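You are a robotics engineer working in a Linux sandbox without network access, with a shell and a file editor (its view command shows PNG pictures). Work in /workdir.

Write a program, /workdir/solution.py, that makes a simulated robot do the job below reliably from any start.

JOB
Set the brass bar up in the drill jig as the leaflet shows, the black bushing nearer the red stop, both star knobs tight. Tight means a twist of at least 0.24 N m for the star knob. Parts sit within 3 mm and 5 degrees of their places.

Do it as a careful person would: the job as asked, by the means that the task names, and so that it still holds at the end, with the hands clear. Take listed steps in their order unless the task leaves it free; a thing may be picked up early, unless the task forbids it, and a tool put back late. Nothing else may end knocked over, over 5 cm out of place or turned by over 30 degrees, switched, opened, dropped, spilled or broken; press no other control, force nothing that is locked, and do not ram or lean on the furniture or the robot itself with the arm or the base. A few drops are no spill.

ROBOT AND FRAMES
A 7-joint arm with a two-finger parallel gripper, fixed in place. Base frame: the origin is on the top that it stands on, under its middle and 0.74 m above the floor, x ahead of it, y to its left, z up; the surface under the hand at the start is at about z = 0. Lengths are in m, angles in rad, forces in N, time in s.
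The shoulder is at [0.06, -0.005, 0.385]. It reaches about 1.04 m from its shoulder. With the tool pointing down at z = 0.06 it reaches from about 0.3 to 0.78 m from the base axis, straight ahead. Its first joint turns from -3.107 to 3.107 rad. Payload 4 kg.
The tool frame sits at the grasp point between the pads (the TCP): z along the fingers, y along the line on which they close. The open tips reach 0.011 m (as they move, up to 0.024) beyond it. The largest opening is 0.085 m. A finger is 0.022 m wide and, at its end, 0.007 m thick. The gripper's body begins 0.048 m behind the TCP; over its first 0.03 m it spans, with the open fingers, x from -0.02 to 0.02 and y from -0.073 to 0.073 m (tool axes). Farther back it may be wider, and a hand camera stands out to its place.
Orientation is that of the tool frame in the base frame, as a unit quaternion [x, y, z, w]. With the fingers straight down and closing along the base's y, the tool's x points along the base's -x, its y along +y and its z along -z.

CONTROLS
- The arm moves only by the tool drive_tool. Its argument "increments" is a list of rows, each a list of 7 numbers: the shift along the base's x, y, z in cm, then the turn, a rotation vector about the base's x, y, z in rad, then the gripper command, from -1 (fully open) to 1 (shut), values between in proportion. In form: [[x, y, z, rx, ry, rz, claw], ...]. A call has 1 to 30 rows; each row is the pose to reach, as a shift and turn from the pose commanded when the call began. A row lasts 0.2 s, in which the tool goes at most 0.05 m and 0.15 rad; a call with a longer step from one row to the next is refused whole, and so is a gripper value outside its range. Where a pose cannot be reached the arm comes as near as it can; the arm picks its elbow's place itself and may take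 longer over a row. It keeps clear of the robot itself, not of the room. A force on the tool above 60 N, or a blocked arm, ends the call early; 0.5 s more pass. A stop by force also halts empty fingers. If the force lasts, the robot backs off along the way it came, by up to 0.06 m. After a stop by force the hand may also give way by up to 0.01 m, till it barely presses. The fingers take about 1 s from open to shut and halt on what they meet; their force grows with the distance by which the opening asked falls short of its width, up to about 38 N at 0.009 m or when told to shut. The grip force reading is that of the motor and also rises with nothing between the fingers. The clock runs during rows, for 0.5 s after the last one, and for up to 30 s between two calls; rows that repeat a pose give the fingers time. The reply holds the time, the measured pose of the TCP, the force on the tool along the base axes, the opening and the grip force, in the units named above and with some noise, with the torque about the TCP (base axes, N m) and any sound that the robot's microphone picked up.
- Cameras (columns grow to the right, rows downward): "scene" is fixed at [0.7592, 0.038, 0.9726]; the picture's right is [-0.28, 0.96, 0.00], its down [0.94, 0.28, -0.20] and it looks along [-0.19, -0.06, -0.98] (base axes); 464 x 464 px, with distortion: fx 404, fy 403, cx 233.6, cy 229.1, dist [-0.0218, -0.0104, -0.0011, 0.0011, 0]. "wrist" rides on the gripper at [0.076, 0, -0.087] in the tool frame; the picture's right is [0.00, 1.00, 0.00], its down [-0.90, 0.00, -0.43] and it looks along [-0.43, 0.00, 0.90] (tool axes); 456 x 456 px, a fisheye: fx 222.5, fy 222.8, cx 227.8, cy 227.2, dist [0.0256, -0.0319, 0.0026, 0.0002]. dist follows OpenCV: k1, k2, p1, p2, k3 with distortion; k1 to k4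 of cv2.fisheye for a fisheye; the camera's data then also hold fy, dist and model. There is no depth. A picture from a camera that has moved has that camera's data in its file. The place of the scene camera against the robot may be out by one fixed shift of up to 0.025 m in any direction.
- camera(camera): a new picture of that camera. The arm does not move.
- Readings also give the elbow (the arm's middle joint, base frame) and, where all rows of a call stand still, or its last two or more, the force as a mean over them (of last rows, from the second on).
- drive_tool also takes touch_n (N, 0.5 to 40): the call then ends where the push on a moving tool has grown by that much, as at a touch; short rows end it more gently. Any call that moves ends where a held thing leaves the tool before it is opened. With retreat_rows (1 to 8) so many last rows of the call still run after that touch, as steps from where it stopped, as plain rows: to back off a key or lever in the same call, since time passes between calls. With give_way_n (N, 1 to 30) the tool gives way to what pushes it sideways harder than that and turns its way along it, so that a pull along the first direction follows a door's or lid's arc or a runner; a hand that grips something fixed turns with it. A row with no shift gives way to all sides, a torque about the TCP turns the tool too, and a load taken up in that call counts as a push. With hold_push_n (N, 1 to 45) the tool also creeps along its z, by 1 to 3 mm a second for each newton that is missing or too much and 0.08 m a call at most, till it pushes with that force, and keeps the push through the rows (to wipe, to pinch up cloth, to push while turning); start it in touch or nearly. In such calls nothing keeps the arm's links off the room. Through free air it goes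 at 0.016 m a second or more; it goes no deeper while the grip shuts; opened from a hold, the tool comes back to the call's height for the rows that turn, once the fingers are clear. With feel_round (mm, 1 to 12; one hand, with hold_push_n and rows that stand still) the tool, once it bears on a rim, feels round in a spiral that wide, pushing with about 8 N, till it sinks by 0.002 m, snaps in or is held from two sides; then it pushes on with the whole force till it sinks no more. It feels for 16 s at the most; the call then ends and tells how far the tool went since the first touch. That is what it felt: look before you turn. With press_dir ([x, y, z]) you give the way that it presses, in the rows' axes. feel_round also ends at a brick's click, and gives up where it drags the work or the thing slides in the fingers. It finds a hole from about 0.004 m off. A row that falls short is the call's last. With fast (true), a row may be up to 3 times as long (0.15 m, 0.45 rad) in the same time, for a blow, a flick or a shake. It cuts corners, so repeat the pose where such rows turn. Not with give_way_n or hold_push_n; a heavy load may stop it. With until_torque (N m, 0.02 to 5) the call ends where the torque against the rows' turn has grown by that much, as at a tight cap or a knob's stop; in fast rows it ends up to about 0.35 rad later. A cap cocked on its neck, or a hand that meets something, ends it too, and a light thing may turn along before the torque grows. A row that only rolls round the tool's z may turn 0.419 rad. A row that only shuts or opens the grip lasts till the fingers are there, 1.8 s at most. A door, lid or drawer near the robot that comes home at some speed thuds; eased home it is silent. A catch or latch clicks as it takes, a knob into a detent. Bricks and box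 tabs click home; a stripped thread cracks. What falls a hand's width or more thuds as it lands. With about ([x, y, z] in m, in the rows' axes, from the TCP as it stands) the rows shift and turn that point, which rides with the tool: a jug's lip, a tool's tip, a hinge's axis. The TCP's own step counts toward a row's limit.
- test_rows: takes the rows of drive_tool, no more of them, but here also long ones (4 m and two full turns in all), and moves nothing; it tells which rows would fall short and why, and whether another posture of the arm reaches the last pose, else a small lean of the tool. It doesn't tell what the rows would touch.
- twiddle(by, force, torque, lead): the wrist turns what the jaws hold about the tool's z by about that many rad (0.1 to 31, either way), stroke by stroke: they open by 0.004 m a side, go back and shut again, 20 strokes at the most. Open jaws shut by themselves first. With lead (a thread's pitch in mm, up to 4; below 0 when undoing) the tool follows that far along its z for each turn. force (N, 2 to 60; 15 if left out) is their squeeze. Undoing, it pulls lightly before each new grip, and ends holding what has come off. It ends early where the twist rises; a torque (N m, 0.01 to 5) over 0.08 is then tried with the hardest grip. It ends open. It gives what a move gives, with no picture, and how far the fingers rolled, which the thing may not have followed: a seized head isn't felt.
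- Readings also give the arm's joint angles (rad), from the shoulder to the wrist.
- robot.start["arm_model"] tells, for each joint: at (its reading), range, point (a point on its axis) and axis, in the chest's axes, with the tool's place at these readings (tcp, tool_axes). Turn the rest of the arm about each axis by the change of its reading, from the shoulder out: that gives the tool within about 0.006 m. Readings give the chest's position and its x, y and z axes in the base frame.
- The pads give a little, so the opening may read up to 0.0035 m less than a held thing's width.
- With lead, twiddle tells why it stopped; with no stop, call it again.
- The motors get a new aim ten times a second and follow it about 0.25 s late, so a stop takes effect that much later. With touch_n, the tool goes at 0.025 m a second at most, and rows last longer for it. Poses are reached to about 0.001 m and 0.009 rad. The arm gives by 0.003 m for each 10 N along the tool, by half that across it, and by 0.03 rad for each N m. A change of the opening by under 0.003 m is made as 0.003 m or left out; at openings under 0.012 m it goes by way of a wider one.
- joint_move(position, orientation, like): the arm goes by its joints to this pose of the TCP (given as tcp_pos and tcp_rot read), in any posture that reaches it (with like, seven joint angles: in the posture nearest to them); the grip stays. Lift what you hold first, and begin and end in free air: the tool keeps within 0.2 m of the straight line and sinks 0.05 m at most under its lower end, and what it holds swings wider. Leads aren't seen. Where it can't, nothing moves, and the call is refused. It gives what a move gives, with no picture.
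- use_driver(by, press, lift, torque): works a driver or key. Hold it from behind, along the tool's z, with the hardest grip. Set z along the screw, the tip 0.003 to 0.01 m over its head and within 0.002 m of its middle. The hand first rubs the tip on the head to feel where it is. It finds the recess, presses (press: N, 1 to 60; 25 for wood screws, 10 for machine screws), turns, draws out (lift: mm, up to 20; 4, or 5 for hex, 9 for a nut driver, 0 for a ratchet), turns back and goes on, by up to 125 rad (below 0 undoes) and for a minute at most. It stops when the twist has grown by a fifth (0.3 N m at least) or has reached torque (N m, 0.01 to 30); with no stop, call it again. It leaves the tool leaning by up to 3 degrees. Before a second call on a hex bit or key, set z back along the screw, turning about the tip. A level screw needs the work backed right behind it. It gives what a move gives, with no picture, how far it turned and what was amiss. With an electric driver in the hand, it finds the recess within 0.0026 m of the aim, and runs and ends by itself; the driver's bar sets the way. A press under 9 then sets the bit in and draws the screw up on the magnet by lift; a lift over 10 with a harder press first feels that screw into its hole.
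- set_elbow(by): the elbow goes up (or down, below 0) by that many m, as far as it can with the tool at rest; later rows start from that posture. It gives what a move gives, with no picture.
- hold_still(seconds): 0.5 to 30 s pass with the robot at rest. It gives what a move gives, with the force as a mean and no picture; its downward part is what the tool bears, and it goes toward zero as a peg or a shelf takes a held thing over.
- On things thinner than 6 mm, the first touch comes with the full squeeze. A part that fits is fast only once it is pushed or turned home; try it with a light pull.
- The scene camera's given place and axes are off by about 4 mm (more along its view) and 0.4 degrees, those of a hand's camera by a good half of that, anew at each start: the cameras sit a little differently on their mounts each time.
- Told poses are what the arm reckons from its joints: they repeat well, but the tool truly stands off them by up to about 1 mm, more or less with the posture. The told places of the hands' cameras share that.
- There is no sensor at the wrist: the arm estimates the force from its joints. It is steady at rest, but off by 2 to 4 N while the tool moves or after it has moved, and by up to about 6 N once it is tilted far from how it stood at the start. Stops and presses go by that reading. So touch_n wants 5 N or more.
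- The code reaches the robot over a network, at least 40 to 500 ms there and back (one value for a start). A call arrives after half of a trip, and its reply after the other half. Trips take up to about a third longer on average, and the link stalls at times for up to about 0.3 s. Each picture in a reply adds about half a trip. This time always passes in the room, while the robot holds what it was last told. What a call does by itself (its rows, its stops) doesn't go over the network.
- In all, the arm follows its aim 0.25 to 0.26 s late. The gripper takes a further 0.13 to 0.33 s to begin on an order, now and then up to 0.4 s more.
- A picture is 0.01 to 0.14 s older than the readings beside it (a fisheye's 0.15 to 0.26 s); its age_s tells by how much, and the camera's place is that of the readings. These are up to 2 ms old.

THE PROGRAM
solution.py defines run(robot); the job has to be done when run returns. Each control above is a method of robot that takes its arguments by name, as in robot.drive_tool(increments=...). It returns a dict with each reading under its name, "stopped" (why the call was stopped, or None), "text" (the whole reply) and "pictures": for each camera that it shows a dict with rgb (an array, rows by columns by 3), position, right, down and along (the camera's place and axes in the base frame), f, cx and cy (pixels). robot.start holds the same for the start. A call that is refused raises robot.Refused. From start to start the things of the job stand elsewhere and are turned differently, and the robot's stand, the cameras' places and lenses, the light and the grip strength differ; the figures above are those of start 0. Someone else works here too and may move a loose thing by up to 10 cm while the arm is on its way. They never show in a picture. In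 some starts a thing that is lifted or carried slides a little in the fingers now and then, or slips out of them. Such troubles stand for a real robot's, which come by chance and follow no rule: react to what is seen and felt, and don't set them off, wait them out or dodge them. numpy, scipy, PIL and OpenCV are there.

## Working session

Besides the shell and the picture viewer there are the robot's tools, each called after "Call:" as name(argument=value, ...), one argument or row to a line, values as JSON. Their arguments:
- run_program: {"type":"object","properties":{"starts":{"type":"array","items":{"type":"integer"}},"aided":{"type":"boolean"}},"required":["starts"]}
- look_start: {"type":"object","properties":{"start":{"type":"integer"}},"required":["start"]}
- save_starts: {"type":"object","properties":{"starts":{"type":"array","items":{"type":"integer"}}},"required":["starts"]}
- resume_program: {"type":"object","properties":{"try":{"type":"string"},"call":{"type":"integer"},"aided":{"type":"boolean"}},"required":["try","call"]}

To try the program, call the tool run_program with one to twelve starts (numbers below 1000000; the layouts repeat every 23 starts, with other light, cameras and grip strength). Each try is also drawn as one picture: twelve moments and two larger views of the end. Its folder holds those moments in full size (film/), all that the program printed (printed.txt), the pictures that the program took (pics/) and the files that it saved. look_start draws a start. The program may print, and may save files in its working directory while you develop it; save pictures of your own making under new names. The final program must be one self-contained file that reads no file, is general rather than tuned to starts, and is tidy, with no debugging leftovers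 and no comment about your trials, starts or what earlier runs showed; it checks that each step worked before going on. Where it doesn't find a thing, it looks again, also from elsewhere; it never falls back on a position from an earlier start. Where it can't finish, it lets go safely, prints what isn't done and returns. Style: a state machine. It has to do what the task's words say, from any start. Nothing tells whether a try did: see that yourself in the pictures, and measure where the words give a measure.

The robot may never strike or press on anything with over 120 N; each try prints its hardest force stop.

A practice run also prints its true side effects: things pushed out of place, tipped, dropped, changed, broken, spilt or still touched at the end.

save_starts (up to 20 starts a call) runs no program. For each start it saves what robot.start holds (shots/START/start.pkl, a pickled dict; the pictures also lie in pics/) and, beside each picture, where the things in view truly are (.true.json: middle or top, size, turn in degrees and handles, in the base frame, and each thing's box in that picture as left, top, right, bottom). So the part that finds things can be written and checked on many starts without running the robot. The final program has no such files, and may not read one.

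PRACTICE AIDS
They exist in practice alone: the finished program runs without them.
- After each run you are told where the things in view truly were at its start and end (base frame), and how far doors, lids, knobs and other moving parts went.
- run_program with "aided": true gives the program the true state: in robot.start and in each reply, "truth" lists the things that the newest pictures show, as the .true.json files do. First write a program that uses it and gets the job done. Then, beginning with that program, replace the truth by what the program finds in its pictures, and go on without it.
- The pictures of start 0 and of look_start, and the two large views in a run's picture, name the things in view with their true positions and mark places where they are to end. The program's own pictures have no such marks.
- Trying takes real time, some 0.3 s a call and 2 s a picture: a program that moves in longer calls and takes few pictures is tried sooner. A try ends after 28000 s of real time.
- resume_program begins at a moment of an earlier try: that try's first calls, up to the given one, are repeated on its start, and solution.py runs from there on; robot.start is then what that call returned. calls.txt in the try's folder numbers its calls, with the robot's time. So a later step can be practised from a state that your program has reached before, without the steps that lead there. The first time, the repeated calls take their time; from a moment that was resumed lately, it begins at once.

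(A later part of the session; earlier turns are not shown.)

```bash
cd /workdir && cat src/30_vision.py src/35_finding.py
```

```text
# ---------------------------------------------------------------- pictures

EDGE_BINS = 12


class View:
    """One picture of the wrist camera, with its lens and the place that it was taken from."""

    FIELD = 0.93        # rad from the lens's axis, within which the picture is trusted

    def __init__(self, picture, correction, arm):
        axes = np.c_[picture["right"], picture["down"], picture["along"]]
        self.told = pose(picture["position"], Rotation.from_matrix(axes).as_matrix())
        self.pose = self.told @ correction
        self.tool, self.joints = arm.pose, arm.joints
        self.hand = hand_solids(arm.opening).at(arm.pose)
        self.focal = np.array([picture["f"], picture["fy"]])
        self.centre = np.array([picture["cx"], picture["cy"]])
        self.lens = np.array(picture["dist"][:4], float)
        self.image = cv2.GaussianBlur(np.asarray(picture["rgb"], np.float32), (0, 0), 0.6)

    @property
    def eye(self):
        return self.pose[:3, 3]

    @cached_property
    def hues(self):
        """For each pixel, the logarithms of red over green and of blue over green."""
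        logs = np.log(self.image + 8)
        return logs[..., ::2] - logs[..., 1:2]

    def sample(self, picture, points):
        """The values that a picture like this one has where the points show."""
        pixels = np.clip(self.project(points) + 0.5, 0, min(self.image.shape[:2]) - 1).astype(int)
        return picture[pixels[:, 1], pixels[:, 0]]

    def project(self, points):
        local = (points - self.eye) @ self.pose[:3, :3]
        off_axis = np.hypot(local[..., 0], local[..., 1]) + 1e-12
        angle = np.arctan2(off_axis, local[..., 2])
        bent = angle * np.polyval([*self.lens[::-1], 1], np.minimum(angle, 1.2) ** 2)
        return local[..., :2] * (bent / off_axis)[..., None] * self.focal + self.centre

    def rays(self, pixels):
        flat = (pixels - self.centre) / self.focal
        bent = np.linalg.norm(flat, axis=-1, keepdims=True) + 1e-12
        angle = np.minimum(bent, 1.2)
        for _ in range(3):
            angle = np.minimum(bent / np.polyval([*self.lens[::-1], 1], angle ** 2), 1.2)
        local = np.concatenate([flat / bent * np.sin(angle), np.cos(angle)], axis=-1)
        return local @ self.pose[:3, :3].T

    def slopes(self, points):
        """How each point's pixel moves with its place: points by 2 by 3."""
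        pixels = self.project(points)
        return np.stack([self.project(points + 1e-5 * e) - pixels for e in np.eye(3)], -1) / 1e-5

    def sees(self, points, others=NO_SOLIDS):
        inside = unit(points - self.eye) @ self.pose[:3, 2] > np.cos(self.FIELD)
        return inside & ~self.hand.hide(points, self.eye) & ~others.hide(points, self.eye)

    def in_line(self, points, solids):
        """Which points show at the same pixels as the solids."""
        return solids.hide(2 * points - self.eye, self.eye, 0)

    def outline(self, shape, place, others=NO_SOLIDS):
        """The edge points of a shape at that place that this picture shows, with tangents."""
        eye = apply(inverse(place), self.eye)
        points, tangents = shape.contour(eye)
        facing = ~shape.body.hide(points, eye)
        points, tangents = apply(place, points[facing]), tangents[facing] @ place[:3, :3].T
        seen = self.sees(points, others)
        return points[seen], tangents[seen]

    def nearest_edges(self, points, tangents, spread):
        """For each point, the offset in pixels of the likeliest edge across its tangent, how
        clear that edge is, and how the offset changes with the point's place."""
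        pixels, slopes = self.project(points), self.slopes(points)
        along = np.einsum("nij,nj->ni", slopes, tangents)
        stretch = np.linalg.norm(along, axis=1) / np.linalg.norm(slopes, axis=(1, 2)) * 1.41
        along = unit(along)
        across = along[:, ::-1] * (-1, 1)
        offsets = np.arange(-2 * spread - 1.5, 2 * spread + 1.6, 0.5)
        line = pixels[:, None] + offsets[:, None] * across[:, None]
        profile = sum(cv2.remap(self.image, (line + side * along[:, None]).astype(np.float32),
                                None, cv2.INTER_CUBIC) for side in (-1, 0, 1)) / 3
        rise = np.linalg.norm(profile[:, 2:] - profile[:, :-2], axis=2)
        before, peak, after = rise[:, :-2], rise[:, 1:-1], rise[:, 2:]
        bend = np.minimum(before - 2 * peak + after, -1e-6)
        offset = offsets[2:-2] + np.clip(0.25 * (before - after) / bend, -0.5, 0.5)
        contrast = peak / (profile[:, 2:-2].mean(axis=2) + 25)
        clarity = np.clip((contrast - 0.04) / 0.2, 0, 1) * (peak >= before) * (peak > after)
        merit = clarity * contrast ** 0.25 * np.exp(-0.5 * (offset / spread) ** 2)
        best = (np.arange(len(points)), merit.argmax(axis=1))
        return offset[best], clarity[best] * stretch, np.einsum("ni,nij->nj", across, slopes)

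    @cached_property
    def edge_maps(self):
        """For each direction, how clearly an edge of that direction passes near each pixel."""
        dx, dy = (cv2.Sobel(self.image, -1, *order, scale=0.125) for order in ((1, 0), (0, 1)))
        level = self.image.mean(axis=2) + 25
        xx, xy, yy = ((a * b).sum(axis=2) / level ** 2 for a, b in ((dx, dx), (dx, dy), (dy, dy)))
        contrast = np.sqrt(xx + yy)
        crest = contrast / (cv2.dilate(contrast, np.ones((3, 3))) + 1e-6)
        clarity = np.clip((contrast - 0.03) / 0.12, 0, 1) * crest ** 2
        direction = 0.5 * np.arctan2(2 * xy, xx - yy) + np.pi / 2
        maps = [clarity * np.cos(direction - i * np.pi / EDGE_BINS) ** 12 for i in range(EDGE_BINS)]
        cross = cv2.getStructuringElement(cv2.MORPH_CROSS, (3, 3))
        return np.stack([cv2.dilate(255 * m, cross) for m in maps]).astype(np.uint8)

    def edge_support(self, points, tangents, shifts):
        """For each shift of the points, the sum of the edge clarity under them."""
        pixels, slopes = self.project(points), self.slopes(points)
        along = np.einsum("nij,nj->ni", slopes, tangents)
        bins = np.rint(np.arctan2(along[:, 1], along[:, 0]) * EDGE_BINS / np.pi).astype(int)
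        moved = (pixels[:, :, None] + slopes @ shifts.T + 0.5).astype(int)
        moved = np.clip(moved, 0, min(self.image.shape[:2]) - 1)
        found = self.edge_maps[bins[:, None] % EDGE_BINS, moved[:, 1], moved[:, 0]]
        return found.sum(axis=0) / 255


class RepeatedView(View):
    """A view from the same place as an earlier one. Known parts have gone or come since."""

    def __init__(self, view, earlier, gone, come):
        self.__dict__.update(view.__dict__)
        self.gone, self.come = gone, come
        rays = self.rays(np.dstack(np.indices(self.image.shape[:2])[::-1]))
        ground = self.eye + rays * (self.eye[2] - 0.02) / np.maximum(-rays[..., 2:], 0.3)
        before = cv2.remap(earlier.image, earlier.project(ground).astype(np.float32), None, cv2.INTER_LINEAR)
        lit = before.mean(axis=2) > 40
        before *= np.median((self.image[lit] + 1) / (before[lit] + 1), axis=0)
        cross = cv2.getStructuringElement(cv2.MORPH_CROSS, (3, 3))
        excess = np.maximum(self.image - cv2.dilate(before, cross), cv2.erode(before, cross) - self.image)
        changed = excess.max(axis=2) > 0.1 * (before.mean(axis=2) + 25)
        changed = cv2.morphologyEx(changed.astype(np.uint8), cv2.MORPH_CLOSE, np.ones((3, 3)))
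        self.changed = cv2.morphologyEx(changed, cv2.MORPH_OPEN, cross)
        self.edge_maps = self.edge_maps * cv2.dilate(self.changed, np.ones((5, 5)))


def firmness(spreads, axes=np.eye(3)):
    """The information matrix of six spreads: shifts along the axes and turns about them."""
    frame = np.kron(np.eye(2), axes)
    return frame @ np.diag(1 / np.square(spreads)) @ frame.T


FREE = firmness([0.02] * 3 + [0.5] * 3)
LEVEL = firmness([0.02, 0.02, 0.002, 0.002, 0.002, 0.5])
FLAT = firmness([0.01, 0.01, 0.00005, 0.0005, 0.0005, 0.3])
SEATED = firmness([0.002, 0.002, 0.0005, 0.02, 0.02, 0.1])
WIDE_FIT, CLOSE_FIT = (4, 3, 2, 2, 1.5, 1, 1, 1), (2, 1.5, 1, 1, 1)


def edge_equations(view, shape, place, others, spread):
    """Weighted offsets of a shape's edges in a view, their slopes, and the points."""
    points, tangents = view.outline(shape, place, others)
    if not len(points):
        return np.zeros(0), np.zeros(0), np.zeros((0, 3)), points
    offsets, clarity, slopes = view.nearest_edges(points, tangents, spread)
    weights = clarity / (1 + (offsets / (0.7 * spread)) ** 2) ** 2 / spread ** 2
    return offsets, weights, slopes, points


def fit(shape, start, views, others=NO_SOLIDS, prior=FREE, spreads=CLOSE_FIT, anchor=None):
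    """The place of a shape that suits the views best, and the share of its edges found there."""
    place, anchor = start, start if anchor is None else anchor
    for spread in spreads:
        matrix, pull, found = prior.copy(), prior @ difference(anchor, place), []
        for view in views:
            offsets, weights, slopes, points = edge_equations(view, shape, place, others, spread)
            rows = np.c_[slopes, np.cross(points - place[:3, 3], slopes)]
            matrix += rows.T @ (rows * weights[:, None])
            pull += rows.T @ (weights * offsets)
            found.extend(weights * spread ** 2)
        place = nudged(place, np.linalg.solve(matrix, pull))
    return place, sum(found) / (len(found) + 10)


def calibrate(shape, place, views):
    """The camera's true seat on its mount and the place of a shape that stands on the bench,
    from views of that shape from several sides."""
    place = flat_pose(*place[:2, 3], 0, np.arctan2(place[1, 0], place[0, 0]))
    prior = np.diag(1 / np.square([0.02, 0.02, 0.0004, 0.002, 0.002, 0.1]
                                  + [0.002, 0.002, 0.004] + [0.005] * 3 + [0.0003] * 3 * len(views)))
    state = np.zeros(len(prior))        # the shape's place, the mount, each view's own shift
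    for spread in (5, 4, *WIDE_FIT, 1, 1):
        matrix, pull = prior.copy(), -prior @ state
        for i, view in enumerate(views):
            own = slice(12 + 3 * i, 15 + 3 * i)
            view.pose = shifted(view.told @ nudged(np.eye(4), state[6:12]), state[own])
            offsets, weights, slopes, points = edge_equations(
                view, shape, nudged(place, state[:6]), NO_SOLIDS, spread)
            rows = np.zeros((len(points), len(state)))
            rows[:, :6] = np.c_[slopes, np.cross(points - place[:3, 3], slopes)]
            rows[:, 6:9] = -slopes @ view.pose[:3, :3]
            rows[:, 9:12] = -np.cross(points - view.eye, slopes) @ view.pose[:3, :3]
            rows[:, own] = -slopes
            matrix += rows.T @ (rows * weights[:, None])
            pull += rows.T @ (weights * offsets)
        state += np.linalg.solve(matrix, pull)
    return nudged(np.eye(4), state[6:12]), nudged(place, state[:6])


def grid(reach, step, heights=(0,)):
    """Shifts on a level disc, at each of the heights."""
    ticks = np.arange(-int(reach / step), int(reach / step) + 1) * step
    shifts = np.stack(np.meshgrid(ticks, ticks, heights), axis=-1).reshape(-1, 3)
    return shifts[np.hypot(shifts[:, 0], shifts[:, 1]) <= reach + 1e-9]


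def search(shape, places, shifts, views, others=NO_SOLIDS):
    """Each place at its best shift, with the share of edges found there, the best first."""
    results = []
    for place in places:
        support, count = np.zeros(len(shifts)), 10
        for view in views:
            points, tangents = view.outline(shape, place, others)
            every = slice(None, None, len(points) // 150 + 1)
            support += view.edge_support(points[every], tangents[every], shifts)
            count += len(points[every])
        results.append((shifted(place, shifts[support.argmax()]), support.max() / count))
    return sorted(results, key=lambda result: -result[1])


# ---------------------------------------------------------------- finding things

# Hues as they differ from the mat's. A pixel has the colour of the nearest entry.
PALETTE = [("mat", (0, 0)), ("wood", (0.13, -0.1)), ("wood", (0.26, -0.2)), ("wood", (0.36, -0.33)),
           ("grey", (0.115, 0.09)), ("blue", (-0.2, 0.1)), ("brass", (0.3, -0.62)), ("red", (0.8, 0.1))]
LOOKALIKES = [[PLATE], [BAR], [VEE, KNOB, BLACK_BUSHING, PIN], [GOLD_BUSHING]]
RED_STOP = np.array([-71, 0, 52]) * MM


def lookalikes(kind):
    return next(group for group in LOOKALIKES if kind in group)


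def lattice(x0, x1, y0, y1, step):
    """Points on z = 0, rows by columns by 3."""
    x, y = np.meshgrid(np.arange(x0, x1 + 1e-6, step), np.arange(y0, y1 + 1e-6, step))
    return np.stack([x, y, 0 * x], axis=-1)


def red_spots(view):
    """The places of red patches that are of the stop's size if they are at its height."""
    red = (view.hues[..., 0] > 0.5) & (view.hues[..., 1] > -0.3)
    _, _, stats, centres = cv2.connectedComponentsWithStats(red.astype(np.uint8))
    for area, ray in zip(stats[1:, cv2.CC_STAT_AREA], view.rays(centres[1:])):
        distance = (RED_STOP[2] - view.eye[2]) / min(ray[2], -0.01)
        if ray[2] < -0.5 and 2e-4 < area * (distance / view.focal[0]) ** 2 < 3e-3:
            yield view.eye + distance * ray


def find_jig(view, on_board=True):
    """The jig's frame and the share of its edges found there; at first, of the board's too."""
    found = [(None, 0)]
    for spot in red_spots(view):
        places = pose(spot) @ spins(120) @ pose(-RED_STOP)
        for place, _ in search(COARSE_JIG, places, grid(0.014, 0.002), [view])[:2]:
            place, share = fit(JIG, place, [view], prior=LEVEL, spreads=WIDE_FIT)
            if on_board:
                share = min(share, fit(KIT_BOARD, place, [view], JIG.body.at(place), LEVEL, (2, 2))[1])
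            found.append((place, share))
    return max(found, key=lambda result: result[1])


def find_standing(shape, jig, zone, views, others):
    """The place and edge share of a large thing that stands in a zone of the jig's frame."""
    places = [jig @ flat_pose(x, y, 0, yaw) for x, y, _ in lattice(*zone, 0.04).reshape(-1, 3)
              for yaw in np.radians(np.arange(-15, 16, 3))]
    best = search(shape, places, grid(0.029, 0.003), views, others)[:6]
    return max((fit(shape, place, views, others, LEVEL, WIDE_FIT + (2,)) for place, _ in best),
               key=lambda result: result[1])


def mat_hue(jig, views, others):
    """The usual hue of the bench round the board."""
    points = lattice(-0.25, 0.45, -0.18, 0.2, 0.01).reshape(-1, 3)
    points = apply(jig, points[KIT_BOARD.body.distance(points) > 0.01])
    return np.median(np.vstack([view.sample(view.hues, points[view.sees(points, others)])
                                for view in views]), axis=0)


class Finder:
    """Finds parts in a few views by their colour and their edges.

    The floor is what they can lie on, besides the bench; the screens are all that can hide them.
    """

    CELL = 0.004
    LEAST_MERIT = 0.17
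    BENEFIT = 0.25      # of the doubt, for a part whose edges suit though its patch does not
    RESTING = firmness([0.01, 0.01, 0.003, 0.15, 0.15, 0.5])

    def __init__(self, views, mat, floor, screens):
        self.views, self.mat, self.floor, self.screens = views, mat, floor, screens

    def marks(self, kind, view, points):
        """Which points show where the picture has the kind's colour."""
        names, hues = zip(*PALETTE)
        distances = np.linalg.norm((view.sample(view.hues, points) - self.mat)[:, None] - hues, axis=2)
        return (np.array(names) == kind.colour)[distances.argmin(axis=1)]

    def overlap(self, kind, place, views):
        """How well the part's silhouette and the marked patch cover each other, 0 to 1."""
        middle, body = apply(place, kind.middle), kind.shape.body.at(place)
        both, either = 0, 20
        for view in views:
            facing = hand_pose(middle, view.eye - middle, view.pose[:3, 0])
            points = apply(facing, grid(kind.radius + 0.008, 0.002))
            points = points[view.sees(points, self.screens)]
            inside = view.in_line(points, body)
            marked = self.marks(kind, view, points)
            both += np.sum(inside & marked)
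            either += np.sum(inside | marked)
        return both / either

    def views_of(self, spot):
        """The nearest views that show the spot."""
        near = spot + grid(0.01, 0.005, [0.008])
        views = sorted(self.views, key=lambda view: np.linalg.norm(view.eye - spot))
        return [view for view in views if view.sees(near, self.screens).mean() > 0.5][:3]

    def refine(self, kind, start, views, prior=RESTING):
        place, share = fit(kind.shape, start, views, self.screens, prior, WIDE_FIT)
        return Part(kind, place, share, share * (self.BENEFIT + self.overlap(kind, place, views)))

    def may_be_propped(self, part):
        """Whether the part is on or beside something that could keep it from lying flat."""
        skin = apply(part.place, part.kind.skin)
        return np.ptp(self.screens.tops(np.vstack([skin + by for by in 0.008 * circle(4)]))) > MM

    def settle(self, part, views):
        """The part laid flat, unless it may be propped up and that suits the views clearly better."""
        kind, level = part.kind, part.kind.levelled(part.place)
        drop = apply(level, kind.skin)[:, 2].min() - self.floor.tops(part.middle[None])[0]
        flat = self.refine(kind, shifted(level, -drop * EZ), views, FLAT)
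        if flat.share < 0.85 * part.share and self.may_be_propped(part):
            return part
        distance, angle = kind.offset(flat.place, part.place)
        return replace(part, place=flat.place) if distance < 0.003 and angle < 0.12 else flat

    def best_of(self, kind, starts, views):
        starts = sorted(starts, key=lambda start: -start[1])[:7]
        return max((self.refine(kind, start, views) for start, _ in starts), key=lambda part: part.merit)

    def resting_near(self, kind, spot, views):
        """The part of this kind, in any of its rests, that suits the views best near the spot."""
        ground = self.floor.tops(spot + grid(0.01, 0.005))
        heights = np.unique([ground.min(), ground.mean(), ground.max()])
        shifts = grid(0.008 + kind.radius / 4, 0.002, heights - heights[0])
        foot = pose((*spot[:2], heights[0]))
        starts = [start for guesses in kind.guesses
                  for start in search(kind.shape, foot @ guesses, shifts, views, self.screens)[:2]]
        return self.best_of(kind, starts, views)

    def leaning_near(self, kind, spot, views):
        """The part of this kind, at any slant, that suits the views best near the spot."""
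        shifts = grid(0.008 + kind.radius / 8, 0.0025, np.arange(-0.012, 0.01, 0.003))
        starts = search(kind.shape, pose(spot) @ kind.attitudes, shifts, views, self.screens)
        return self.best_of(kind, starts, views)

    def cocked_near(self, kind, place, views):
        """The part that suits the views best a little above that place, perhaps aslant."""
        leans = np.vstack([np.zeros(3), 0.1 * circle(8), 0.22 * circle(8)])
        places = [pose(apply(place, kind.middle), turn(lean) @ place[:3, :3]) @ pose(-kind.middle)
                  for lean in leans]
        shifts = grid(0.008, 0.002, np.arange(0, 0.013, 0.002))
        return self.best_of(kind, search(kind.shape, places, shifts, views, self.screens), views)

    def identify(self, kinds, spot, last_seen=None):
        """The part of one of these kinds that suits the views best near the spot."""
        views = self.views_of(spot)
        found = [self.resting_near(kind, spot, views) for kind in kinds]
        if last_seen:
            found.append(self.refine(last_seen.kind, last_seen.place, views))
            if self.may_be_propped(last_seen):
                found.append(self.leaning_near(last_seen.kind, spot, views))
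        return max((self.settle(part, views) for part in found), key=lambda part: part.merit)

    def spots(self, kind, points, seen):
        """The middles of patches of the kind's colour and size, the clearest first."""
        flat = points.reshape(-1, 3)
        votes = sum(mask & self.marks(kind, view, flat) for view, mask in zip(self.views, seen))
        share = (votes / np.maximum(sum(seen), 1.5)).reshape(points.shape[:2])
        size = max(0.004, kind.radius - 0.035) / self.CELL
        standing_out = cv2.GaussianBlur(share, (0, 0), size) - cv2.GaussianBlur(share, (0, 0), size + 6)
        peaks = standing_out >= np.maximum(cv2.dilate(standing_out, np.ones((7, 7))), 0.25 / size)
        return points[peaks][np.argsort(-standing_out[peaks])]

    def find_all(self, kinds, frame, zone):
        """The parts of these kinds that lie in a zone, beside the jig."""
        points = apply(frame, lattice(*zone, self.CELL))
        flat = points.reshape(-1, 3)
        flat[:, 2] = np.minimum(self.floor.tops(flat), 0.012) + 0.01
        seen = [view.sees(flat, self.screens.grown(0.003)) for view in self.views]
        parts = []
        for group in LOOKALIKES:
            group = [kind for kind in group if kind in kinds]
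            for spot in self.spots(group[0], points, seen) if group else []:
                if any(part.body.gap(spot[None]) < 0.005 for part in parts):
                    continue
                part = self.identify(group, spot)
                if part.merit > self.LEAST_MERIT and self.screens.gap(part.middle[None]) > 0.002:
                    parts.append(part)
                    self.screens += part.body
                    for view, mask in zip(self.views, seen):
                        mask &= ~part.body.grown(0.003).hide(flat, view.eye)
        return parts


class ChangeFinder(Finder):
    """Finds a part in repeated views by what has changed, whatever its colour and its slant."""

    LEAST_MERIT, BENEFIT = 0.1, 0.0

    def marks(self, kind, view, points):
        """Where a known part has come, a change means nothing; where one has gone, colour decides."""
        return ((view.sample(view.changed, points) > 0) & ~view.in_line(points, view.come)
                & (~view.in_line(points, view.gone) | super().marks(kind, view, points)))

    def changed_points(self, kind, frame, zone):
        """The points in space that show as changed from nearly every side that they are seen from."""
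        ground = apply(frame, lattice(*zone, self.CELL).reshape(-1, 3))
        layers = (ground + height * EZ for height in np.arange(self.CELL, 0.12, self.CELL))
        points = np.vstack([layer[sum(view.sample(view.changed, layer) for view in self.views) >= 2]
                            for layer in layers])
        ayes, noes = np.zeros((2, len(points)))
        for view in self.views:
            seen, marked = view.sees(points, self.screens), self.marks(kind, view, points)
            ayes += seen & marked
            noes += seen & ~marked & ~view.in_line(points, view.gone + view.come)
        return points[(ayes >= 2) & (ayes > 2.4 * noes)]

    def find(self, kind, frame, zone, known):
        """The part of this kind, not among the known, that best explains a large change; or None."""
        points, found = self.changed_points(kind, frame, zone), []
        while len(points) >= 5 and len(found) < 16 and all(part.merit < 0.2 for part in found):
            crowds = KDTree(points).query_ball_point(points, kind.radius, return_length=True)
            spot = points[crowds.argmax()]
            for _ in range(3):
                within = np.linalg.norm(points - spot, axis=1) < kind.radius + 0.005
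                spot = points[within].mean(axis=0)
            views, points = self.views_of(spot), points[~within]
            for near in (self.resting_near, self.leaning_near):
                part = self.settle(near(kind, spot, views), views)
                if not part.is_among(known, 0.01):
                    found.append(replace(part, certain=True))
        log("changes", ["%.2f %.2f %s" % (p.share, p.merit, off(p)) for p in found])
        least = self.LEAST_MERIT / (2 if kind is PIN else 1)        # it mirrors what is round it
        return max((part for part in found if part.merit > least), key=lambda part: part.merit, default=None)
```

```bash
cd /workdir && cat src/40_arm.py dev_run.py lg.sh ed1.py
```

```text
# ---------------------------------------------------------------- the arm and the hand

FULL_OPENING = 0.085
CAMERA_MOUNT = pose((0.076, 0, -0.0866), np.array([[0, -0.9031, -0.4294],
                                                   [1, 0, 0],
                                                   [0, -0.4294, 0.9031]]))


def fingertip(opening):
    """How far the fingertips reach beyond the TCP; their links swing forward as they close."""
    return np.sqrt(0.057 ** 2 - (opening / 2 - 0.006) ** 2) - 0.0328


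def slab_points(outline, half_x, spacing):
    """Points along a (y, z) outline in mm, repeated across the width in x."""
    outline = np.array(outline, float)
    rim = np.vstack([np.linspace(a, b, int(np.linalg.norm(b - a) / spacing) + 2)[:-1]
                     for a, b in zip(outline, np.roll(outline, -1, axis=0))])
    across = np.linspace(-half_x, half_x, int(2 * half_x / spacing) + 2)
    return np.vstack([np.c_[np.full(len(rim), x), rim] for x in across])


def box_points(x0, x1, half_y, z0, z1):
    outline = [(-half_y, z0), (half_y, z0), (half_y, z1), (-half_y, z1)]
    return slab_points(outline, (x1 - x0) / 2, 16) + ((x0 + x1) / 2, 0, 0)


HAND_BODY = MM * np.vstack(
    [slab_points([(-20, -48), (20, -48), (43, -80), (43, -103), (-43, -103), (-43, -80)], 21, 15),
     box_points(-58, -33, 19, -126, -85),           # connector
     box_points(65, 90, 17, -122, -85),             # camera
     box_points(90, 103, 17, -118, -94),
     box_points(35, 85, 47, -178, -136)]            # vision module
    + [circle(12) * 39 + (0, 0, z) for z in range(-103, -260, -22)])


def finger_outlines(opening):
    """(y, z) outlines in mm and half widths of one finger's pad, backing and links."""
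    y, tip = opening / 2 / MM, fingertip(opening) / MM
    knuckle = np.interp(opening, (0, 0.05, FULL_OPENING), (-68, -80, -94))
    return [([(y, tip), (y + 7, tip), (y + 7, tip - 38), (y, tip - 38)], 11),
            ([(y + 7, tip - 6), (y + 13, tip - 10), (y + 14, tip - 38), (y + 7, tip - 38)], 8),
            ([(y + 2, tip - 38), (y + 15, tip - 37), (y + 34, tip - 45),
              (66 + y / 4, knuckle), (13, -85)], 18)]


def hand_points(opening):
    finger = np.vstack([slab_points(outline, half, 9) for outline, half in finger_outlines(opening)])
    return np.vstack([finger * MM, finger * (MM, -MM, MM), HAND_BODY])


def hand_solids(opening):
    """The fingers and the palm, slightly enlarged, as they stand in the wrist camera's way."""
    y, tip = opening / 2 / MM, fingertip(opening) / MM
    shape = Shape().box(-23, 23, -45, 45, -100, -46, edges=False)
    for side in (-1, 1):
        shape.box(-12, 12, *sorted((side * (y - 0.3), side * (y + 15))), tip - 40, tip + 1, False)
        shape.box(-21, 21, *sorted((side * (y - 0.3), side * (y + 38))), -100, tip - 36, False)
    return shape.body


def hand_pose(position, along, camera_side):
    """A tool pose from the fingers' direction and the side that the camera is to be on."""
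    z = unit(along)
    y = unit(np.cross(z, camera_side))
    return pose(position, np.c_[np.cross(y, z), y, z])


class Kinematics:
    """Forward and inverse kinematics from the arm's own description."""

    LOW = np.array([-2.85, -2.0, -2.85, 0.25, -2.85, -1.9, -2.87])
    HIGH = np.array([2.85, 2.0, 2.85, 2.46, 2.85, 1.9, 2.87])
    POSTURE_WEIGHT = np.array([0.05, 0.05, 1.0, 0.05, 0.5, 0.05, 0.02])

    def __init__(self, start):
        model = start["arm_model"]
        chest = pose(start["chest position"], np.array(start["chest axes"]).T)
        self.zero = np.array(model["at"])
        self.points = apply(chest, model["point"])
        self.axes = unit(np.array(model["axis"]) @ chest[:3, :3].T)
        self.tool = chest @ pose(model["tcp"], turn(turn_vector(np.array(model["tool_axes"]).T)))
        self.wrist = apply(inverse(self.tool), self.points[5])

    def forward(self, joints):
        """The tool's pose, and a point and the axis of each joint."""
        link, points, axes = np.eye(4), np.zeros((7, 3)), np.zeros((7, 3))
        for i, angle in enumerate(joints - self.zero):
            points[i], axes[i] = apply(link, self.points[i]), link[:3, :3] @ self.axes[i]
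            rotation = turn(self.axes[i] * angle)
            link = link @ pose(self.points[i] - rotation @ self.points[i], rotation)
        return link @ self.tool, points, axes

    def in_reach(self, target):
        wrist = target[..., :3, :3] @ self.wrist + target[..., :3, 3]
        stretch = np.linalg.norm(wrist - self.points[1], axis=-1)
        return (stretch > 0.255) & (stretch < 0.728)

    def solve(self, target, near=None):
        """Joint angles for a tool pose, elbow up or else close to the given ones; or None."""
        if not self.in_reach(target):
            return None
        if near is None:
            wrist = apply(target, self.wrist) - self.points[1]
            near = np.array([np.arctan2(wrist[1], wrist[0]), 0.7, 0, 1.6, 0, 0.8, 0])
            camera_side = self.forward(near)[0][:3, :3].T @ target[:3, 0]
            near[6] = -np.arctan2(camera_side[1], camera_side[0])
        joints = np.array(near)
        for _ in range(40):
            tool, points, axes = self.forward(joints)
            error = difference(target, tool) * (1, 1, 1, 0.3, 0.3, 0.3)
            jacobian = np.vstack([np.cross(axes, tool[:3, 3] - points).T, 0.3 * axes.T])
            beyond = np.clip(joints, self.LOW + 0.05, self.HIGH - 0.05) - joints
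            weight = 1e-5 * (self.POSTURE_WEIGHT + 50.0 * (beyond != 0))
            pull = 1e-5 * (self.POSTURE_WEIGHT * (near - joints) + 50.0 * beyond)
            step = np.linalg.solve(jacobian.T @ jacobian + np.diag(weight + 1e-5),
                                   jacobian.T @ error + pull)
            joints = joints + step * min(1.0, 0.4 / (np.abs(step).max() + 1e-9))
            if np.abs(step).max() < 0.01 and np.linalg.norm(error) < 0.001:
                inside = (joints > self.LOW).all() and (joints < self.HIGH).all()
                return joints if inside else None
        return None

    def link_points(self, joints):
        """The tool's pose, and points along the upper arm, the forearm and the wrist."""
        tool, points, _ = self.forward(joints)
        wrist = apply(tool, (0, 0, -0.25))
        return tool, np.vstack([np.linspace(points[2], points[3], 4),
                                np.linspace(points[3], points[5], 8), wrist])


class Trouble(Exception):
    """A step did not go as planned; the state machine decides what follows."""


class Arm:
    """The robot's controls, with its last readings and the pose last asked of it."""

    def __init__(self, robot):
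        self.robot = robot
        self.kinematics = Kinematics(robot.start)
        self.claw = -1.0
        self.read(robot.start)

    def read(self, reply, aim=None):
        self.pose = pose(reply["tcp_pos"], Rotation.from_quat(reply["tcp_rot"]).as_matrix())
        self.joints = np.array(reply["joint angles"])
        self.opening = reply["gripper_width"]
        self.force = np.array(reply.get("mean force", reply["wrist_force"]))
        self.stopped = reply["stopped"]
        self.reply = reply
        lost = aim is None or self.stopped or np.linalg.norm((aim - self.pose)[:3, 3]) > 0.008
        self.aim = self.pose if lost else aim

    def drive(self, steps, **options):
        rows = [[*(100 * step[:3]), *step[3:], self.claw] for step in steps]
        reply = self.robot.drive_tool(increments=np.array(rows).tolist(), **options)
        self.read(reply, nudged(self.aim, steps[-1]))

    def move(self, target, stride=0.02, **options):
        """A straight move. The stride is the length of a row."""
        step = difference(target, self.aim)
        count = max(np.linalg.norm(step[:3]) / stride, np.linalg.norm(step[3:]) / 0.1)
        count = min(int(count) + 1, 29)
        self.drive([step * min(1, (i + 1) / count) for i in range(count + 1)], **options)

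    def sweep(self, path, angle, stride, **options):
        """Follows poses round an axis, given as a function of the angle. Tells how far it got."""
        angles = [*np.linspace(0, angle, int(angle / stride) + 2)[1:], angle]
        self.drive([difference(path(by), self.aim) for by in angles], **options)
        return np.linalg.norm(difference(self.aim, path(0))[3:])

    def rest(self):
        self.read(self.robot.hold_still(seconds=0.5), self.aim)

    def set_opening(self, opening):
        self.claw = float(np.clip(1 - 2 * opening / FULL_OPENING, -1, 1))
        self.drive(np.zeros((3, 6)))

    def swing(self, joints, target=None):
        """A move by the joints, in two halves if the robot will not make it in one."""
        target = self.kinematics.forward(joints)[0] if target is None else target
        try:
            self.read(self.robot.joint_move(
                position=target[:3, 3].tolist(), like=joints.tolist(),
                orientation=Rotation.from_matrix(target[:3, :3]).as_quat().tolist()), target)
        except self.robot.Refused:
            if np.abs(joints - self.joints).max() < 0.3:
                raise
            self.swing((joints + self.joints) / 2)
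            if not self.stopped:
                self.swing(joints, target)


class Room:
    """Clearances and routes for the arm among solids, for one opening and one held thing."""

    LINK_RADIUS = 0.06

    def __init__(self, kinematics, solids, opening, load=None):
        self.kinematics = kinematics
        self.solids, self.all_solids = solids, solids + STAND
        self.points = hand_points(opening)
        if load is not None:
            self.points = np.vstack([self.points, load])

    def gap(self, tool):
        """The least distance between the hand and anything else."""
        return self.all_solids.gap(apply(tool, self.points))

    def arm_gap(self, joints):
        tool, links = self.kinematics.link_points(joints)
        return min(self.gap(tool), self.solids.gap(links) - self.LINK_RADIUS)

    def posture(self, tool, margin, near=None):
        """Joint angles that hold the tool there with this much room, or None."""
        if not self.kinematics.in_reach(tool) or self.gap(tool) < margin:
            return None
        joints = self.kinematics.solve(tool, near)
        return joints if joints is not None and self.arm_gap(joints) >= margin else None

    def free_turn(self, path, joints):
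        """How far the hand can follow a path of poses, given as a function of an angle."""
        angle = 0.0
        while angle < 2.65 and (joints := self.posture(path(angle + 0.1), 0, joints)) is not None:
            angle += 0.1
        return angle

    def is_free(self, a, b, margin):
        share, length = 0.0, np.abs(b - a) @ (0.9, 0.9, 0.6, 0.65, 0.35, 0.35, 0.12) + 1e-6
        while share < 1:
            gap = self.arm_gap(a + share * (b - a))
            if gap < margin:
                return False
            share += max(gap, 0.006) / length
        return True

    def ways_out(self, joints):
        """Postures to pass on leaving or reaching the given one: raised, or drawn back."""
        tool = self.kinematics.forward(joints)[0]
        outward = unit(tool[:3, 3] * (1, 1, 0)) * np.sign(0.5 - np.linalg.norm(tool[:2, 3]))
        yield []
        for rise in (0.03, 0.07, 0.13, 0.22):
            for way in (EZ, -tool[:3, 2], EZ + 0.6 * outward):
                raised = self.kinematics.solve(shifted(tool, rise * way), joints)
                if raised is not None:
                    yield [raised]

    def route(self, start, goal):
        """A list of postures that leads from start to goal through free air, or None."""
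        ends = [min(0.02, 0.7 * self.arm_gap(joints) - 0.001) for joints in (start, goal)]
        if self.is_free(start, goal, 0.02) or (
                np.abs(goal - start).max() < 0.5 and self.is_free(start, goal, min(ends))):
            return [goal]
        exits, entries = ([way for way in self.ways_out(joints)
                           if not way or self.is_free(joints, way[0], margin)]
                          for joints, margin in zip((start, goal), ends))
        pairs = sorted((i + j, i, j) for i in range(len(exits)) for j in range(len(entries)))
        for detour in (False, True):
            for _, i, j in pairs:
                a, b = (exits[i] or [start])[0], (entries[j] or [goal])[0]
                stops = [a, b]
                if detour:
                    stops.insert(1, np.array([(a[0] + b[0]) / 2, 0.4, 0, 1.6, 0, 1.0, (a[6] + b[6]) / 2]))
                if all(self.is_free(p, q, 0.02) for p, q in zip(stops, stops[1:])):
                    return exits[i] + stops[1:-1] + entries[j] + [goal]
        return None


import pickle, time, traceback, resource
np.set_printoptions(precision=1, suppress=True, linewidth=200, legacy='1.25')
def fmt(p): return '%s %s'%(np.round(p[:3,3]*1000,1),np.round(np.degrees(turn_vector(p[:3,:3])),1))
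REC=dict(views=[],calls=[],lines=[]); CLOCK=[0]; TRUTH=[[]]; STATE=['']
def log(*a):
    if a[0]=='--': STATE[0]=a[1]; return
    REC['lines'].append('%d|%.0f %s: '%(len(REC['calls']),CLOCK[0],STATE[0])+' '.join(str(x) for x in a))
    with open('log.txt','a') as f: f.write(REC['lines'][-1]+'\n')
def dump(x):
    with open('views.pkl','ab') as f: pickle.dump(x,f)
def off(p):
    T=[t for t in TRUTH[0] if t['name']==p.kind.name and 'centre' in t]
    if not T: return '?'
    t=min(T,key=lambda t:np.linalg.norm(t['centre']-p.middle)); return 'T%s/%s'%(np.round((p.middle-t['centre'])*1000,1),t['tilt'])
class Proxy:
    def __init__(s,r): s.r=r; s.start=r.start; s.Refused=r.Refused; s.all={}; s.note(r.start)
    def note(s,r):
        CLOCK[0]=r.get('time',CLOCK[0])
        if r.get('truth'):
            s.last=r['truth']; names={t['name'] for t in r['truth']}
            keep=[t for t in TRUTH[0] if 'centre' in t and (t['name'] not in names or (t['name'] in('vee block','star knob') and sum(u['name']==t['name'] for u in r['truth'])<2 and all(np.linalg.norm(np.subtract(u['centre'],t['centre']))>0.02 for u in r['truth'] if u['name']==t['name'])))]
            TRUTH[0]=r['truth']+keep
    def __getattr__(s,n):
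        def f(**k):
            r=getattr(s.r,n)(**k); s.note(r); REC['calls'].append((n,k,{a:b for a,b in r.items() if a not in('pictures','truth')})); return r
        return f
_look=Site.look
def look(self):
    v=_look(self); v.state=STATE[0]; v.call=len(REC['calls']); v.tool=self.arm.pose; v.opening=self.arm.opening; v.truth=getattr(self.robot,'last',None)
    v.jig=self.jig; v.board=self.board; v.held=self.held if self.load else None; v.load=self.load and self.load.kind.name; v.mat=self.mat; v.furniture=self.furniture.solids
    v.parts=[(p.kind.name,p.place,p.seat and SEATS.index(p.seat)) if p.seat else (p.kind.name,p.place,None) for p in self.parts]
    e=dict(v.__dict__); e['image']=np.clip(v.image+0.5,0,255).astype(np.uint8); e['hand']=v.hand.solids; dump(e); return v
Site.look=look
_rv=RepeatedView.__init__
def rv(self,view,earlier,gone,come):
    dump(dict(more=1,earlier_call=earlier.call,stale_solids=(gone+come).solids)); _rv(self,view,earlier,gone,come)
RepeatedView.__init__=rv
def run(robot):
    t=time.process_time()
    try: job=Job(Proxy(robot)); job.run(); log('END', [s.name for s in job.empty_seats()], 'cpu', round(time.process_time()-t), 'MB', resource.getrusage(0).ru_maxrss//1024)
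    except Exception: log(traceback.format_exc())
    REC['start']={k:v for k,v in robot.start.items() if k!='pictures'}
    pickle.dump(REC,open('data.pkl','wb')); print(REC['lines'][-1][-300:])
# lg.sh RUN lo hi
awk -F'|' -v a=$2 -v b=$3 '$1>=a && $1<=b' runs/$1/log.txt | grep -v "stroke\|: jig \|align: step\|found \[\]\|home?\|at grasp\|lift: lift" | cut -c1-${4:-190}
import re
def sub(f,a,b,n=1):
    s=open(f).read(); assert s.count(a)>=1,(f,a); assert n!=1 or s.count(a)==1,(f,a,s.count(a)); open(f,'w').write(s.replace(a,b))
def between(f,a,b,new):
    s=open(f).read(); i=s.index(a); j=s.index(b,i); open(f,'w').write(s[:i]+new+s[j:])
```

```bash
cd /workdir && ls runs | tail -15; sh lg.sh 026_start156 0 2000 200 | head -90
```

```text
025_start146
025_start147
025_start149
025_start150
025_start151
026_start152
026_start153
026_start154
026_start155
026_start156
026_start157
026_start158
026_start159
026_start160
026_start174
12|16 find_furniture: furniture [144.7 330.    1.6] [ 0.   0.  -2.4] 0.79
12|16 find_furniture: furniture [633.6  68.7  -0.9] [ 0. -0. -0.] 0.69
31|56 calibrate_camera: calibration [-2.5  0.7 -3. ] [ 0.1 -0.1 -0.1] [ 279.2 -343.    -0.2] [ 0.   0.  -0.1] 0.49
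31|56 calibrate_camera: furniture [148.6 329.4   1. ] [ 0.  -0.  -2.6] 0.84
31|56 calibrate_camera: furniture [637.3  66.2   0.9] [ 0. -0. -0.] 0.7
49|87 survey: found [('bushi', 0.66, 0.77, 'T[-1.3  0.1 -0.5]/0'), ('brass', 0.54, 0.58, 'T[-1.1  0.2  1. ]/0'), ('star ', 0.44, 0.45, 'T[-0.5  0.5  0. ]/0'), ('star ', 0.45, 0.45, 'T[-1.1 -0.  -0.4]/
55|124 choose: == vee block by the red stop
61|133 inspect: inspect vee block [-165.9   58.8    6. ] [ -0.1   0.1 175.1] 0.41 0.37 T[-0.6  0.1 -0.1]/0
61|133 inspect: found [('star ', 0.23, 0.18, 'T[-529.8  205.8    2.7]/0')]
61|133 plan_grasp: plan 0.22 direct open 0.062 tilts [0.  0.1] grip [ 0.   0.  31.9] [  0. 180.   0.]
66|159 pick: hover [ 0.1 -0.  -0.  -0.   0.   2.9] 0.35
68|164 pick: closed 0.044 22.9 [ 0.5 -1.   0.9]
75|174 align: held [ 0.6 -0.   0.2 -0.1 -1.4  0.2] 0.38 0.044 T[-0.7 -0.3 -0.1]/0
78|177 align: held [ 0.4 -0.5  0.1 -0.5 -1.7  0.5] 0.44 0.044 T[-0.7  0.2 -0.2]/0
80|182 insert: down [0. 0. 0.] [ 0.1 -0.1  0.4 -3.5  3.  -5.1] [ 0.5 -0.6  3.3] stopped in row 12: t 0.044
89|194 check_seat: seated 0.46 0.47 T[-1.   0.4 -0.5]/0
89|194 choose: == vee block by the pin
97|208 inspect: inspect stop pin [395.   83.5   6. ] [-0. -0. -0.] 0.32 0.13 T[-0.7 -0.2 -0.3]/0
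104|221 inspect: inspect vee block [-260.3   74.1    0.4] [ 1.5  2.1 64.7] 0.16 0.13 T[-6.3  3.5  0.3]/0
104|221 inspect: gone
111|242 inspect: inspect vee block [-254.1   70.9   -0. ] [-0.1 -0.  64.6] 0.39 0.38 T[-0.8  0.4 -0.1]/0
111|242 inspect: TROUBLE the star knob is not where it seemed to be
117|254 inspect: inspect vee block [-254.2   71.    -0. ] [-0.1 -0.  64.8] 0.42 0.38 T[-0.8  0.4 -0.1]/0
117|254 plan_grasp: plan 0.08 direct open 0.062 tilts [0.  0.1] grip [ 0.   0.  31.9] [  0. 180.   0.]
121|263 pick: hover [-0.1  0.  -0.   0.   0.   1.9] 0.37
123|268 pick: closed 0.044 22.5 [-0.1 -2.   1.4]
129|280 align: held [-0.1 -0.2  0.  -0.3 -0.3  0.5] 0.36 0.044 T[-0.6  0.2  0.4]/0
132|284 align: held [ 0.1 -0.3  0.1 -0.4 -0.6  1. ] 0.37 0.044 T[-0.1  0.2 -0.2]/0
134|289 insert: down [0. 0. 0.] [ 0.4 -0.1  0.6  1.2 -1.7  4.8] [ 0.5  0.1 -0.2] stopped in row 12: t 0.044
144|302 check_seat: seated 0.52 0.52 T[-0.7 -0.  -0.7]/0
144|302 choose: == stop pin
152|317 inspect: inspect stop pin [394.9  83.7   6. ] [-0. -0. -0.] 0.32 0.13 T[-0.8  0.  -0.4]/0
152|317 plan_grasp: plan 0.23 direct open 0.028 tilts [0.  0.1] grip [ 0.   0.  65.7] [  0. 180.   0.]
158|327 pick: hover [ 0.1  0.8 -0.  -0.   0.   0. ] 0.24
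160|332 pick: closed 0.0101 23.1 [ 0.6 -0.5  1.3]
166|345 align: held [-0.   0.5 -0.   0.6 -0.1  0. ] 0.38 0.0101 T[-1.1 -0.4  0.3]/0
169|349 align: held [-0.1  0.6 -0.   0.2  0.3  0. ] 0.33 0.0101 T[-0.6 -0.7  0.2]/0
171|355 insert: down [0. 0. 0.] [ 0.2 -0.7  0.1  0.2  0.5 -0. ] [-1.4 -0.8  7.1] None 0.0101
180|367 check_seat: seated 0.25 0.29 T[-0.9  0.2 -0.3]/0
180|367 choose: == brass bar
186|376 inspect: inspect brass bar [72.7 89.7 15.9] [-81.9  60.2  81.8] 0.45 0.51 T[-0.7 -0.1 -0.3]/0
186|376 plan_grasp: plan 1.36 direct open 0.03 tilts [10. 10.] grip [-78.8   0.   31.5] [  0. 100.   0.]
190|400 pick: hover [-0.3 -0.1 -0.  -0.  -0.  -2.8] 0.5
192|405 pick: closed 0.0196 23.2 [ 0.3 -1.1  0.5]
199|418 align: held [-0.  -0.5 -0.  -0.4  0.  -2.3] 0.34 0.0196 T[ 0.1 -0.2  0.2]/1
202|422 align: held [-0.2 -0.5 -0.  -0.2  1.6 -1.4] 0.33 0.0196 T[0.  0.1 0.2]/1
204|429 insert: down [0. 0. 0.] [-0.3  0.3  0.5 -0.  -1.6  4.4] [-0.6 -0.9 -1.3] stopped in row 24: t 0.0196
213|441 check_seat: seated 0.48 0.49 T[-1.  -0.2 -0.1]/1
213|441 choose: == bushing plate
220|452 inspect: inspect bushing plate [205.  -47.7   5.8] [-0.  -0.   9.1] 0.7 0.81 T[-0.9 -0.1 -0.5]/0
220|452 inspect: found [('star ', 0.28, 0.17, 'T[-118.4   76.8    6.5]/0')]
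223|485 drag: drag [24.  0.  0.] [-0.  -0.1  0.5  2.  -2.   4. ] [-0.7 -1.   1.8] stopped in row 20: the force o
225|488 drag: dragged [23.7 -1.2  0.6  0.   0.   4. ] [-4.9 -1.3  6.8] None
233|500 inspect: inspect bushing plate [205.1 -47.7   5.8] [-0.  -0.   9.1] 0.63 0.74 T[-0.7 -0.  -0.5]/0
236|524 drag: drag [24.  0.  0.] [ 0.3 -0.2  0.5  2.  -2.   4. ] [0.5 0.4 0.9] stopped in row 20: the force o
238|528 drag: dragged [24.1 -1.2  0.8  0.   0.   4. ] [-4.5 -1.   6.3] None
246|539 inspect: inspect bushing plate [205.2 -47.6   5.8] [-0.  -0.   9.1] 0.64 0.75 T[-0.7 -0.  -0.5]/0
249|564 drag: drag [24.  0.  0.] [0.1 0.2 0.5 2.  0.  4. ] [0.  0.1 0.7] stopped in row 20: the force o
251|567 drag: dragged [23.7 -0.7  0.8  0.   0.   4. ] [-2.8 -1.2  6. ] None
259|579 inspect: inspect bushing plate [205.2 -47.5   5.8] [-0.  -0.   9.1] 0.66 0.76 T[-0.7  0.1 -0.5]/0
262|605 drag: drag [24.  0.  0.] [ 0.5 -0.5  0.5  2.   0.   4. ] [ 0.  -1.   0.5] stopped in row 20: the force o
264|608 drag: dragged [24.1 -0.7  0.6  2.   2.   4. ] [-2.9 -1.4  6.8] None
272|621 inspect: inspect bushing plate [205.3 -47.6   5.8] [-0.  -0.   9.1] 0.66 0.76 T[-0.6  0.1 -0.5]/0
275|649 drag: drag [24.  0.  0.] [ 0.2 -0.2  0.8  2.   0.   4. ] [-1.4  0.3  0.5] stopped in row 20: the force o
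277|653 drag: dragged [23.8 -0.5  0.5  2.   2.   4. ] [-3.9 -0.5  5.9] None
285|665 inspect: inspect bushing plate [205.3 -47.7   5.8] [-0.  -0.   9.1] 0.6 0.7 T[-0.6 -0.1 -0.5]/0
288|698 drag: drag [24.  0.  0.] [ 0.3 -0.2  0.8  4.   0.   4. ] [-0.4 -1.   0.6] stopped in row 20: the force o
290|702 drag: dragged [23.6 -1.3  0.6  0.   0.   2. ] [-4.1 -2.2  5.2] None
298|714 inspect: inspect bushing plate [205.3 -47.7   5.8] [-0.  -0.   9.1] 0.64 0.74 T[-0.6 -0.1 -0.5]/0
299|738 give_up: END ['bushing plate', 'black bushing', 'gold bushing', 'first star knob', 'second star knob'] cpu 273 MB 231
```

```bash
cd /workdir && sh lg.sh 026_start152 0 170 200 | head -70; cat sl.py sl2.py
```

```text
12|18 find_furniture: furniture [ 81.6 347.9   1.9] [-0.   0.   0.4] 0.75
12|18 find_furniture: furniture [636.1  63.3   0.5] [0.  0.  0.2] 0.62
28|62 calibrate_camera: calibration [-1.3  0.2  2.4] [-0.3 -0.1 -0.1] [ 279.7 -243.1   -0.5] [-0.  -0.   0.1] 0.49
28|62 calibrate_camera: furniture [ 83.9 350.6   1.4] [-0.   0.   0.2] 0.78
28|62 calibrate_camera: furniture [637.3  64.1   1.3] [ 0.  -0.  -0.1] 0.61
46|109 survey: found [('bushi', 0.63, 0.75, 'T[ 0.1 -0.  -0.2]/0'), ('brass', 0.34, 0.32, 'T[-2.2 -0.  -0.2]/0'), ('star ', 0.42, 0.4, 'T[-0.2  0.3 -0.4]/0'), ('star ', 0.45, 0.44, 'T[0.3 0.7 0. ]/0')
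52|162 choose: == vee block by the red stop
59|177 inspect: inspect vee block [-213.7   91.3   -0.2] [ 0.4 -0.1 41.5] 0.41 0.39 T[-0.1 -0.2 -0.8]/0
59|177 plan_grasp: plan 2.52 [ -20.  -200.     0.3] [  0.   -0.1 134.9] open 0.054 tilts [60.2 60. ] grip [-16.5   0.   22.4] [  0. 120.   0.]
64|202 pick: hover [-0.4 -0.1 -0.   0.  -0.1  4.8] 0.48
66|208 pick: closed 0.0441 28.2 [0.4 0.5 1.1]
70|215 carry: TROUBLE a move was stopped: the held thing left the tool; the commanded pose is now the measured one
80|257 inspect: inspect vee block [-178.8  -68.6    4.8] [-31.2   3.4 166.6] 0.33 0.28 T[-0.3  0.1  0.3]/21
80|257 inspect: found [('vee b', 0.36, 0.29, 'T[ 0.1 -0.2 -0.1]/90')]
86|280 inspect: inspect vee block [-270.6   42.    12.4] [ 102.5   39.9 -102.4] 0.41 0.4 T[ 0.   0.4 -0.1]/90
86|280 plan_grasp: plan 2.05 direct open 0.062 tilts [60. 30.] grip [ 9.5  0.  36.4] [  -0. -150.   -0.]
91|295 pick: hover [-0.7 -0.3 -0.   0.1 -0.1  4.8] 0.37
93|300 pick: closed 0.0441 28.7 [0.1 0.1 1.7]
99|316 align: held [-0.1  0.6 -0.   0.1  0.1 -0. ] 0.12 0.0441 T[21.  -1.1 -4.3]/0
102|319 align: held [-0.1  0.7 -0.   0.2 -0.1 -0.4] 0.02 0.0441 T[21.3 -0.8 -5.1]/4
105|322 align: held [-0.1  0.7 -0.   0.3 -0.  -0.5] 0.04 0.0441 T[21.4 -1.3 -5.6]/9
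108|326 align: held [-0.1  0.4 -0.   0.1 -0.  -0.1] 0.02 0.0441 T[21.3 -0.9 -6.2]/11
111|329 align: held [-0.1  0.3 -0.   0.1  0.  -0.1] 0.02 0.0441 T[21.4 -0.7 -7.5]/13
112|330 align: TROUBLE the vee block does not come to rest over its seat
116|335 align: held [-0.3  0.5 -0.1  0.1  0.2  0.1] 0.08 0.0441 T[21.4 -1.4 -8.6]/20
119|338 align: held [-0.1  0.6 -0.   0.3 -0.1 -0.3] 0.03 0.0441 T[ 21.5  -1.7 -10.1]/22
122|341 align: held [-0.1  0.3 -0.   0.2  0.  -0. ] 0.04 0.0441 T[ 21.6  -1.3 -11.7]/29
125|344 align: held [-0.1  0.4 -0.   0.2  0.1 -0.1] 0.04 0.0441 T[ 21.7  -0.6 -12.8]/32
128|347 align: held [-0.2 -0.2 -0.1 -0.   0.1  0.1] 0.04 0.0441 T[ 21.6  -0.2 -13.2]/34
129|349 align: TROUBLE the vee block does not come to rest over its seat
132|356 carry: TROUBLE a move was stopped: the held thing left the tool; the commanded pose is now the measured one
159|429 compare: changes ['0.37 0.22 T[-0.3 -0.1 -0.1]/0', '0.37 0.22 T[-0.3 -0.1 -0.1]/0']
166|480 inspect: inspect vee block [-179.   -68.5    4.3] [-30.1   2.8 166.6] 0.34 0.3 T[-0.3  0.1 -0.2]/21
166|480 plan_grasp: plan 0.24 direct open 0.062 tilts [10.5 10. ] grip [ 3.3  0.  31.6] [  -0. -170.   -0.]
170|496 pick: hover [-0.  -0.3 -0.  -0.   0.  -1.3] 0.23
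# collects views of held parts with their truth
from h9 import *
C=[]
for run in sorted(glob.glob('runs/02[2-5]_start*')):
    if not os.path.exists(run+'/log.txt'): continue
    d=loadrun(run); last=None
    for v in d['views']:
        if v.load and v.state in('align','set_down') and v.opening<0.07:
            kind=KINDS[v.load]; p=Part(kind,v.tool@v.held)
            T=[t for t in v.truth if t['name']==kind.name and 'centre' in t]
            if not T: continue
            t=min(T,key=lambda t:np.linalg.norm(t['centre']-p.middle)); e=(np.array(t['centre'])-p.middle)*1000
            if np.linalg.norm(e)>40: continue
            key=(kind.name,round(e[2]/2))
            if key==last and v.call-lastcall<40: continue
            last,lastcall=key,v.call
            w=dict(v.__dict__); w['image']=v.image.astype(np.uint8); w['hand']=v.hand.solids; w.pop('truth')
            C.append(dict(run=run[5:],call=v.call,kind=kind.name,err=e,tilt=t['tilt'],views=[w]))
    del d
pickle.dump(C,open('held.pkl','wb')); print(len(C))
for c in C:
    if abs(c['err'][2])>1.8: print(c['run'],c['call'],c['kind'],c['err'].round(1),c['tilt'])
from h9 import *
C=pickle.load(open('held.pkl','rb'))
rows=[]
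for c in C:
    v=View.__new__(View); v.__dict__.update(c['views'][0]); v.hand=Solids(v.hand); v.image=v.image.astype(np.float32)
    kind=KINDS[c['kind']]; tool=v.tool; start=tool@v.held; truth=apply(start,kind.middle)+c['err']*MM
    prior=firmness([0.0003,0.001,0.0002,0.004,0.003,0.004],tool[:3,:3])
    t0=time.time()
    p0,s0=fit(kind.shape,start,[v],prior=prior)
    down=unit(tool[:3,1]*tool[2,1]-EZ)
    P=[shifted(start,s*down) for s in np.arange(-0.006,0.025,0.002)]
    R=search(kind.shape,P,np.outer([-0.0005,0.0005],down),[v])[:3]
    p1,s1=max((fit(kind.shape,p,[v],prior=prior) for p,_ in R),key=lambda r:r[1])
    e=lambda p:(apply(p,kind.middle)-truth)*1000
    rows.append((c['run'],c['call'],kind.name[:9],c['tilt'],round(s0,2),round(s1,2),e(p0).round(1),e(p1).round(1),time.time()-t0))
print('slid or changed:')
for r in rows:
    if abs(r[6][2])>1.8 or abs(r[7][2]-r[6][2])>1.5: print(*r[:-1], 'ratio %.2f'%(r[5]/max(r[4],.01)))
print(np.mean([r[-1] for r in rows]))
```

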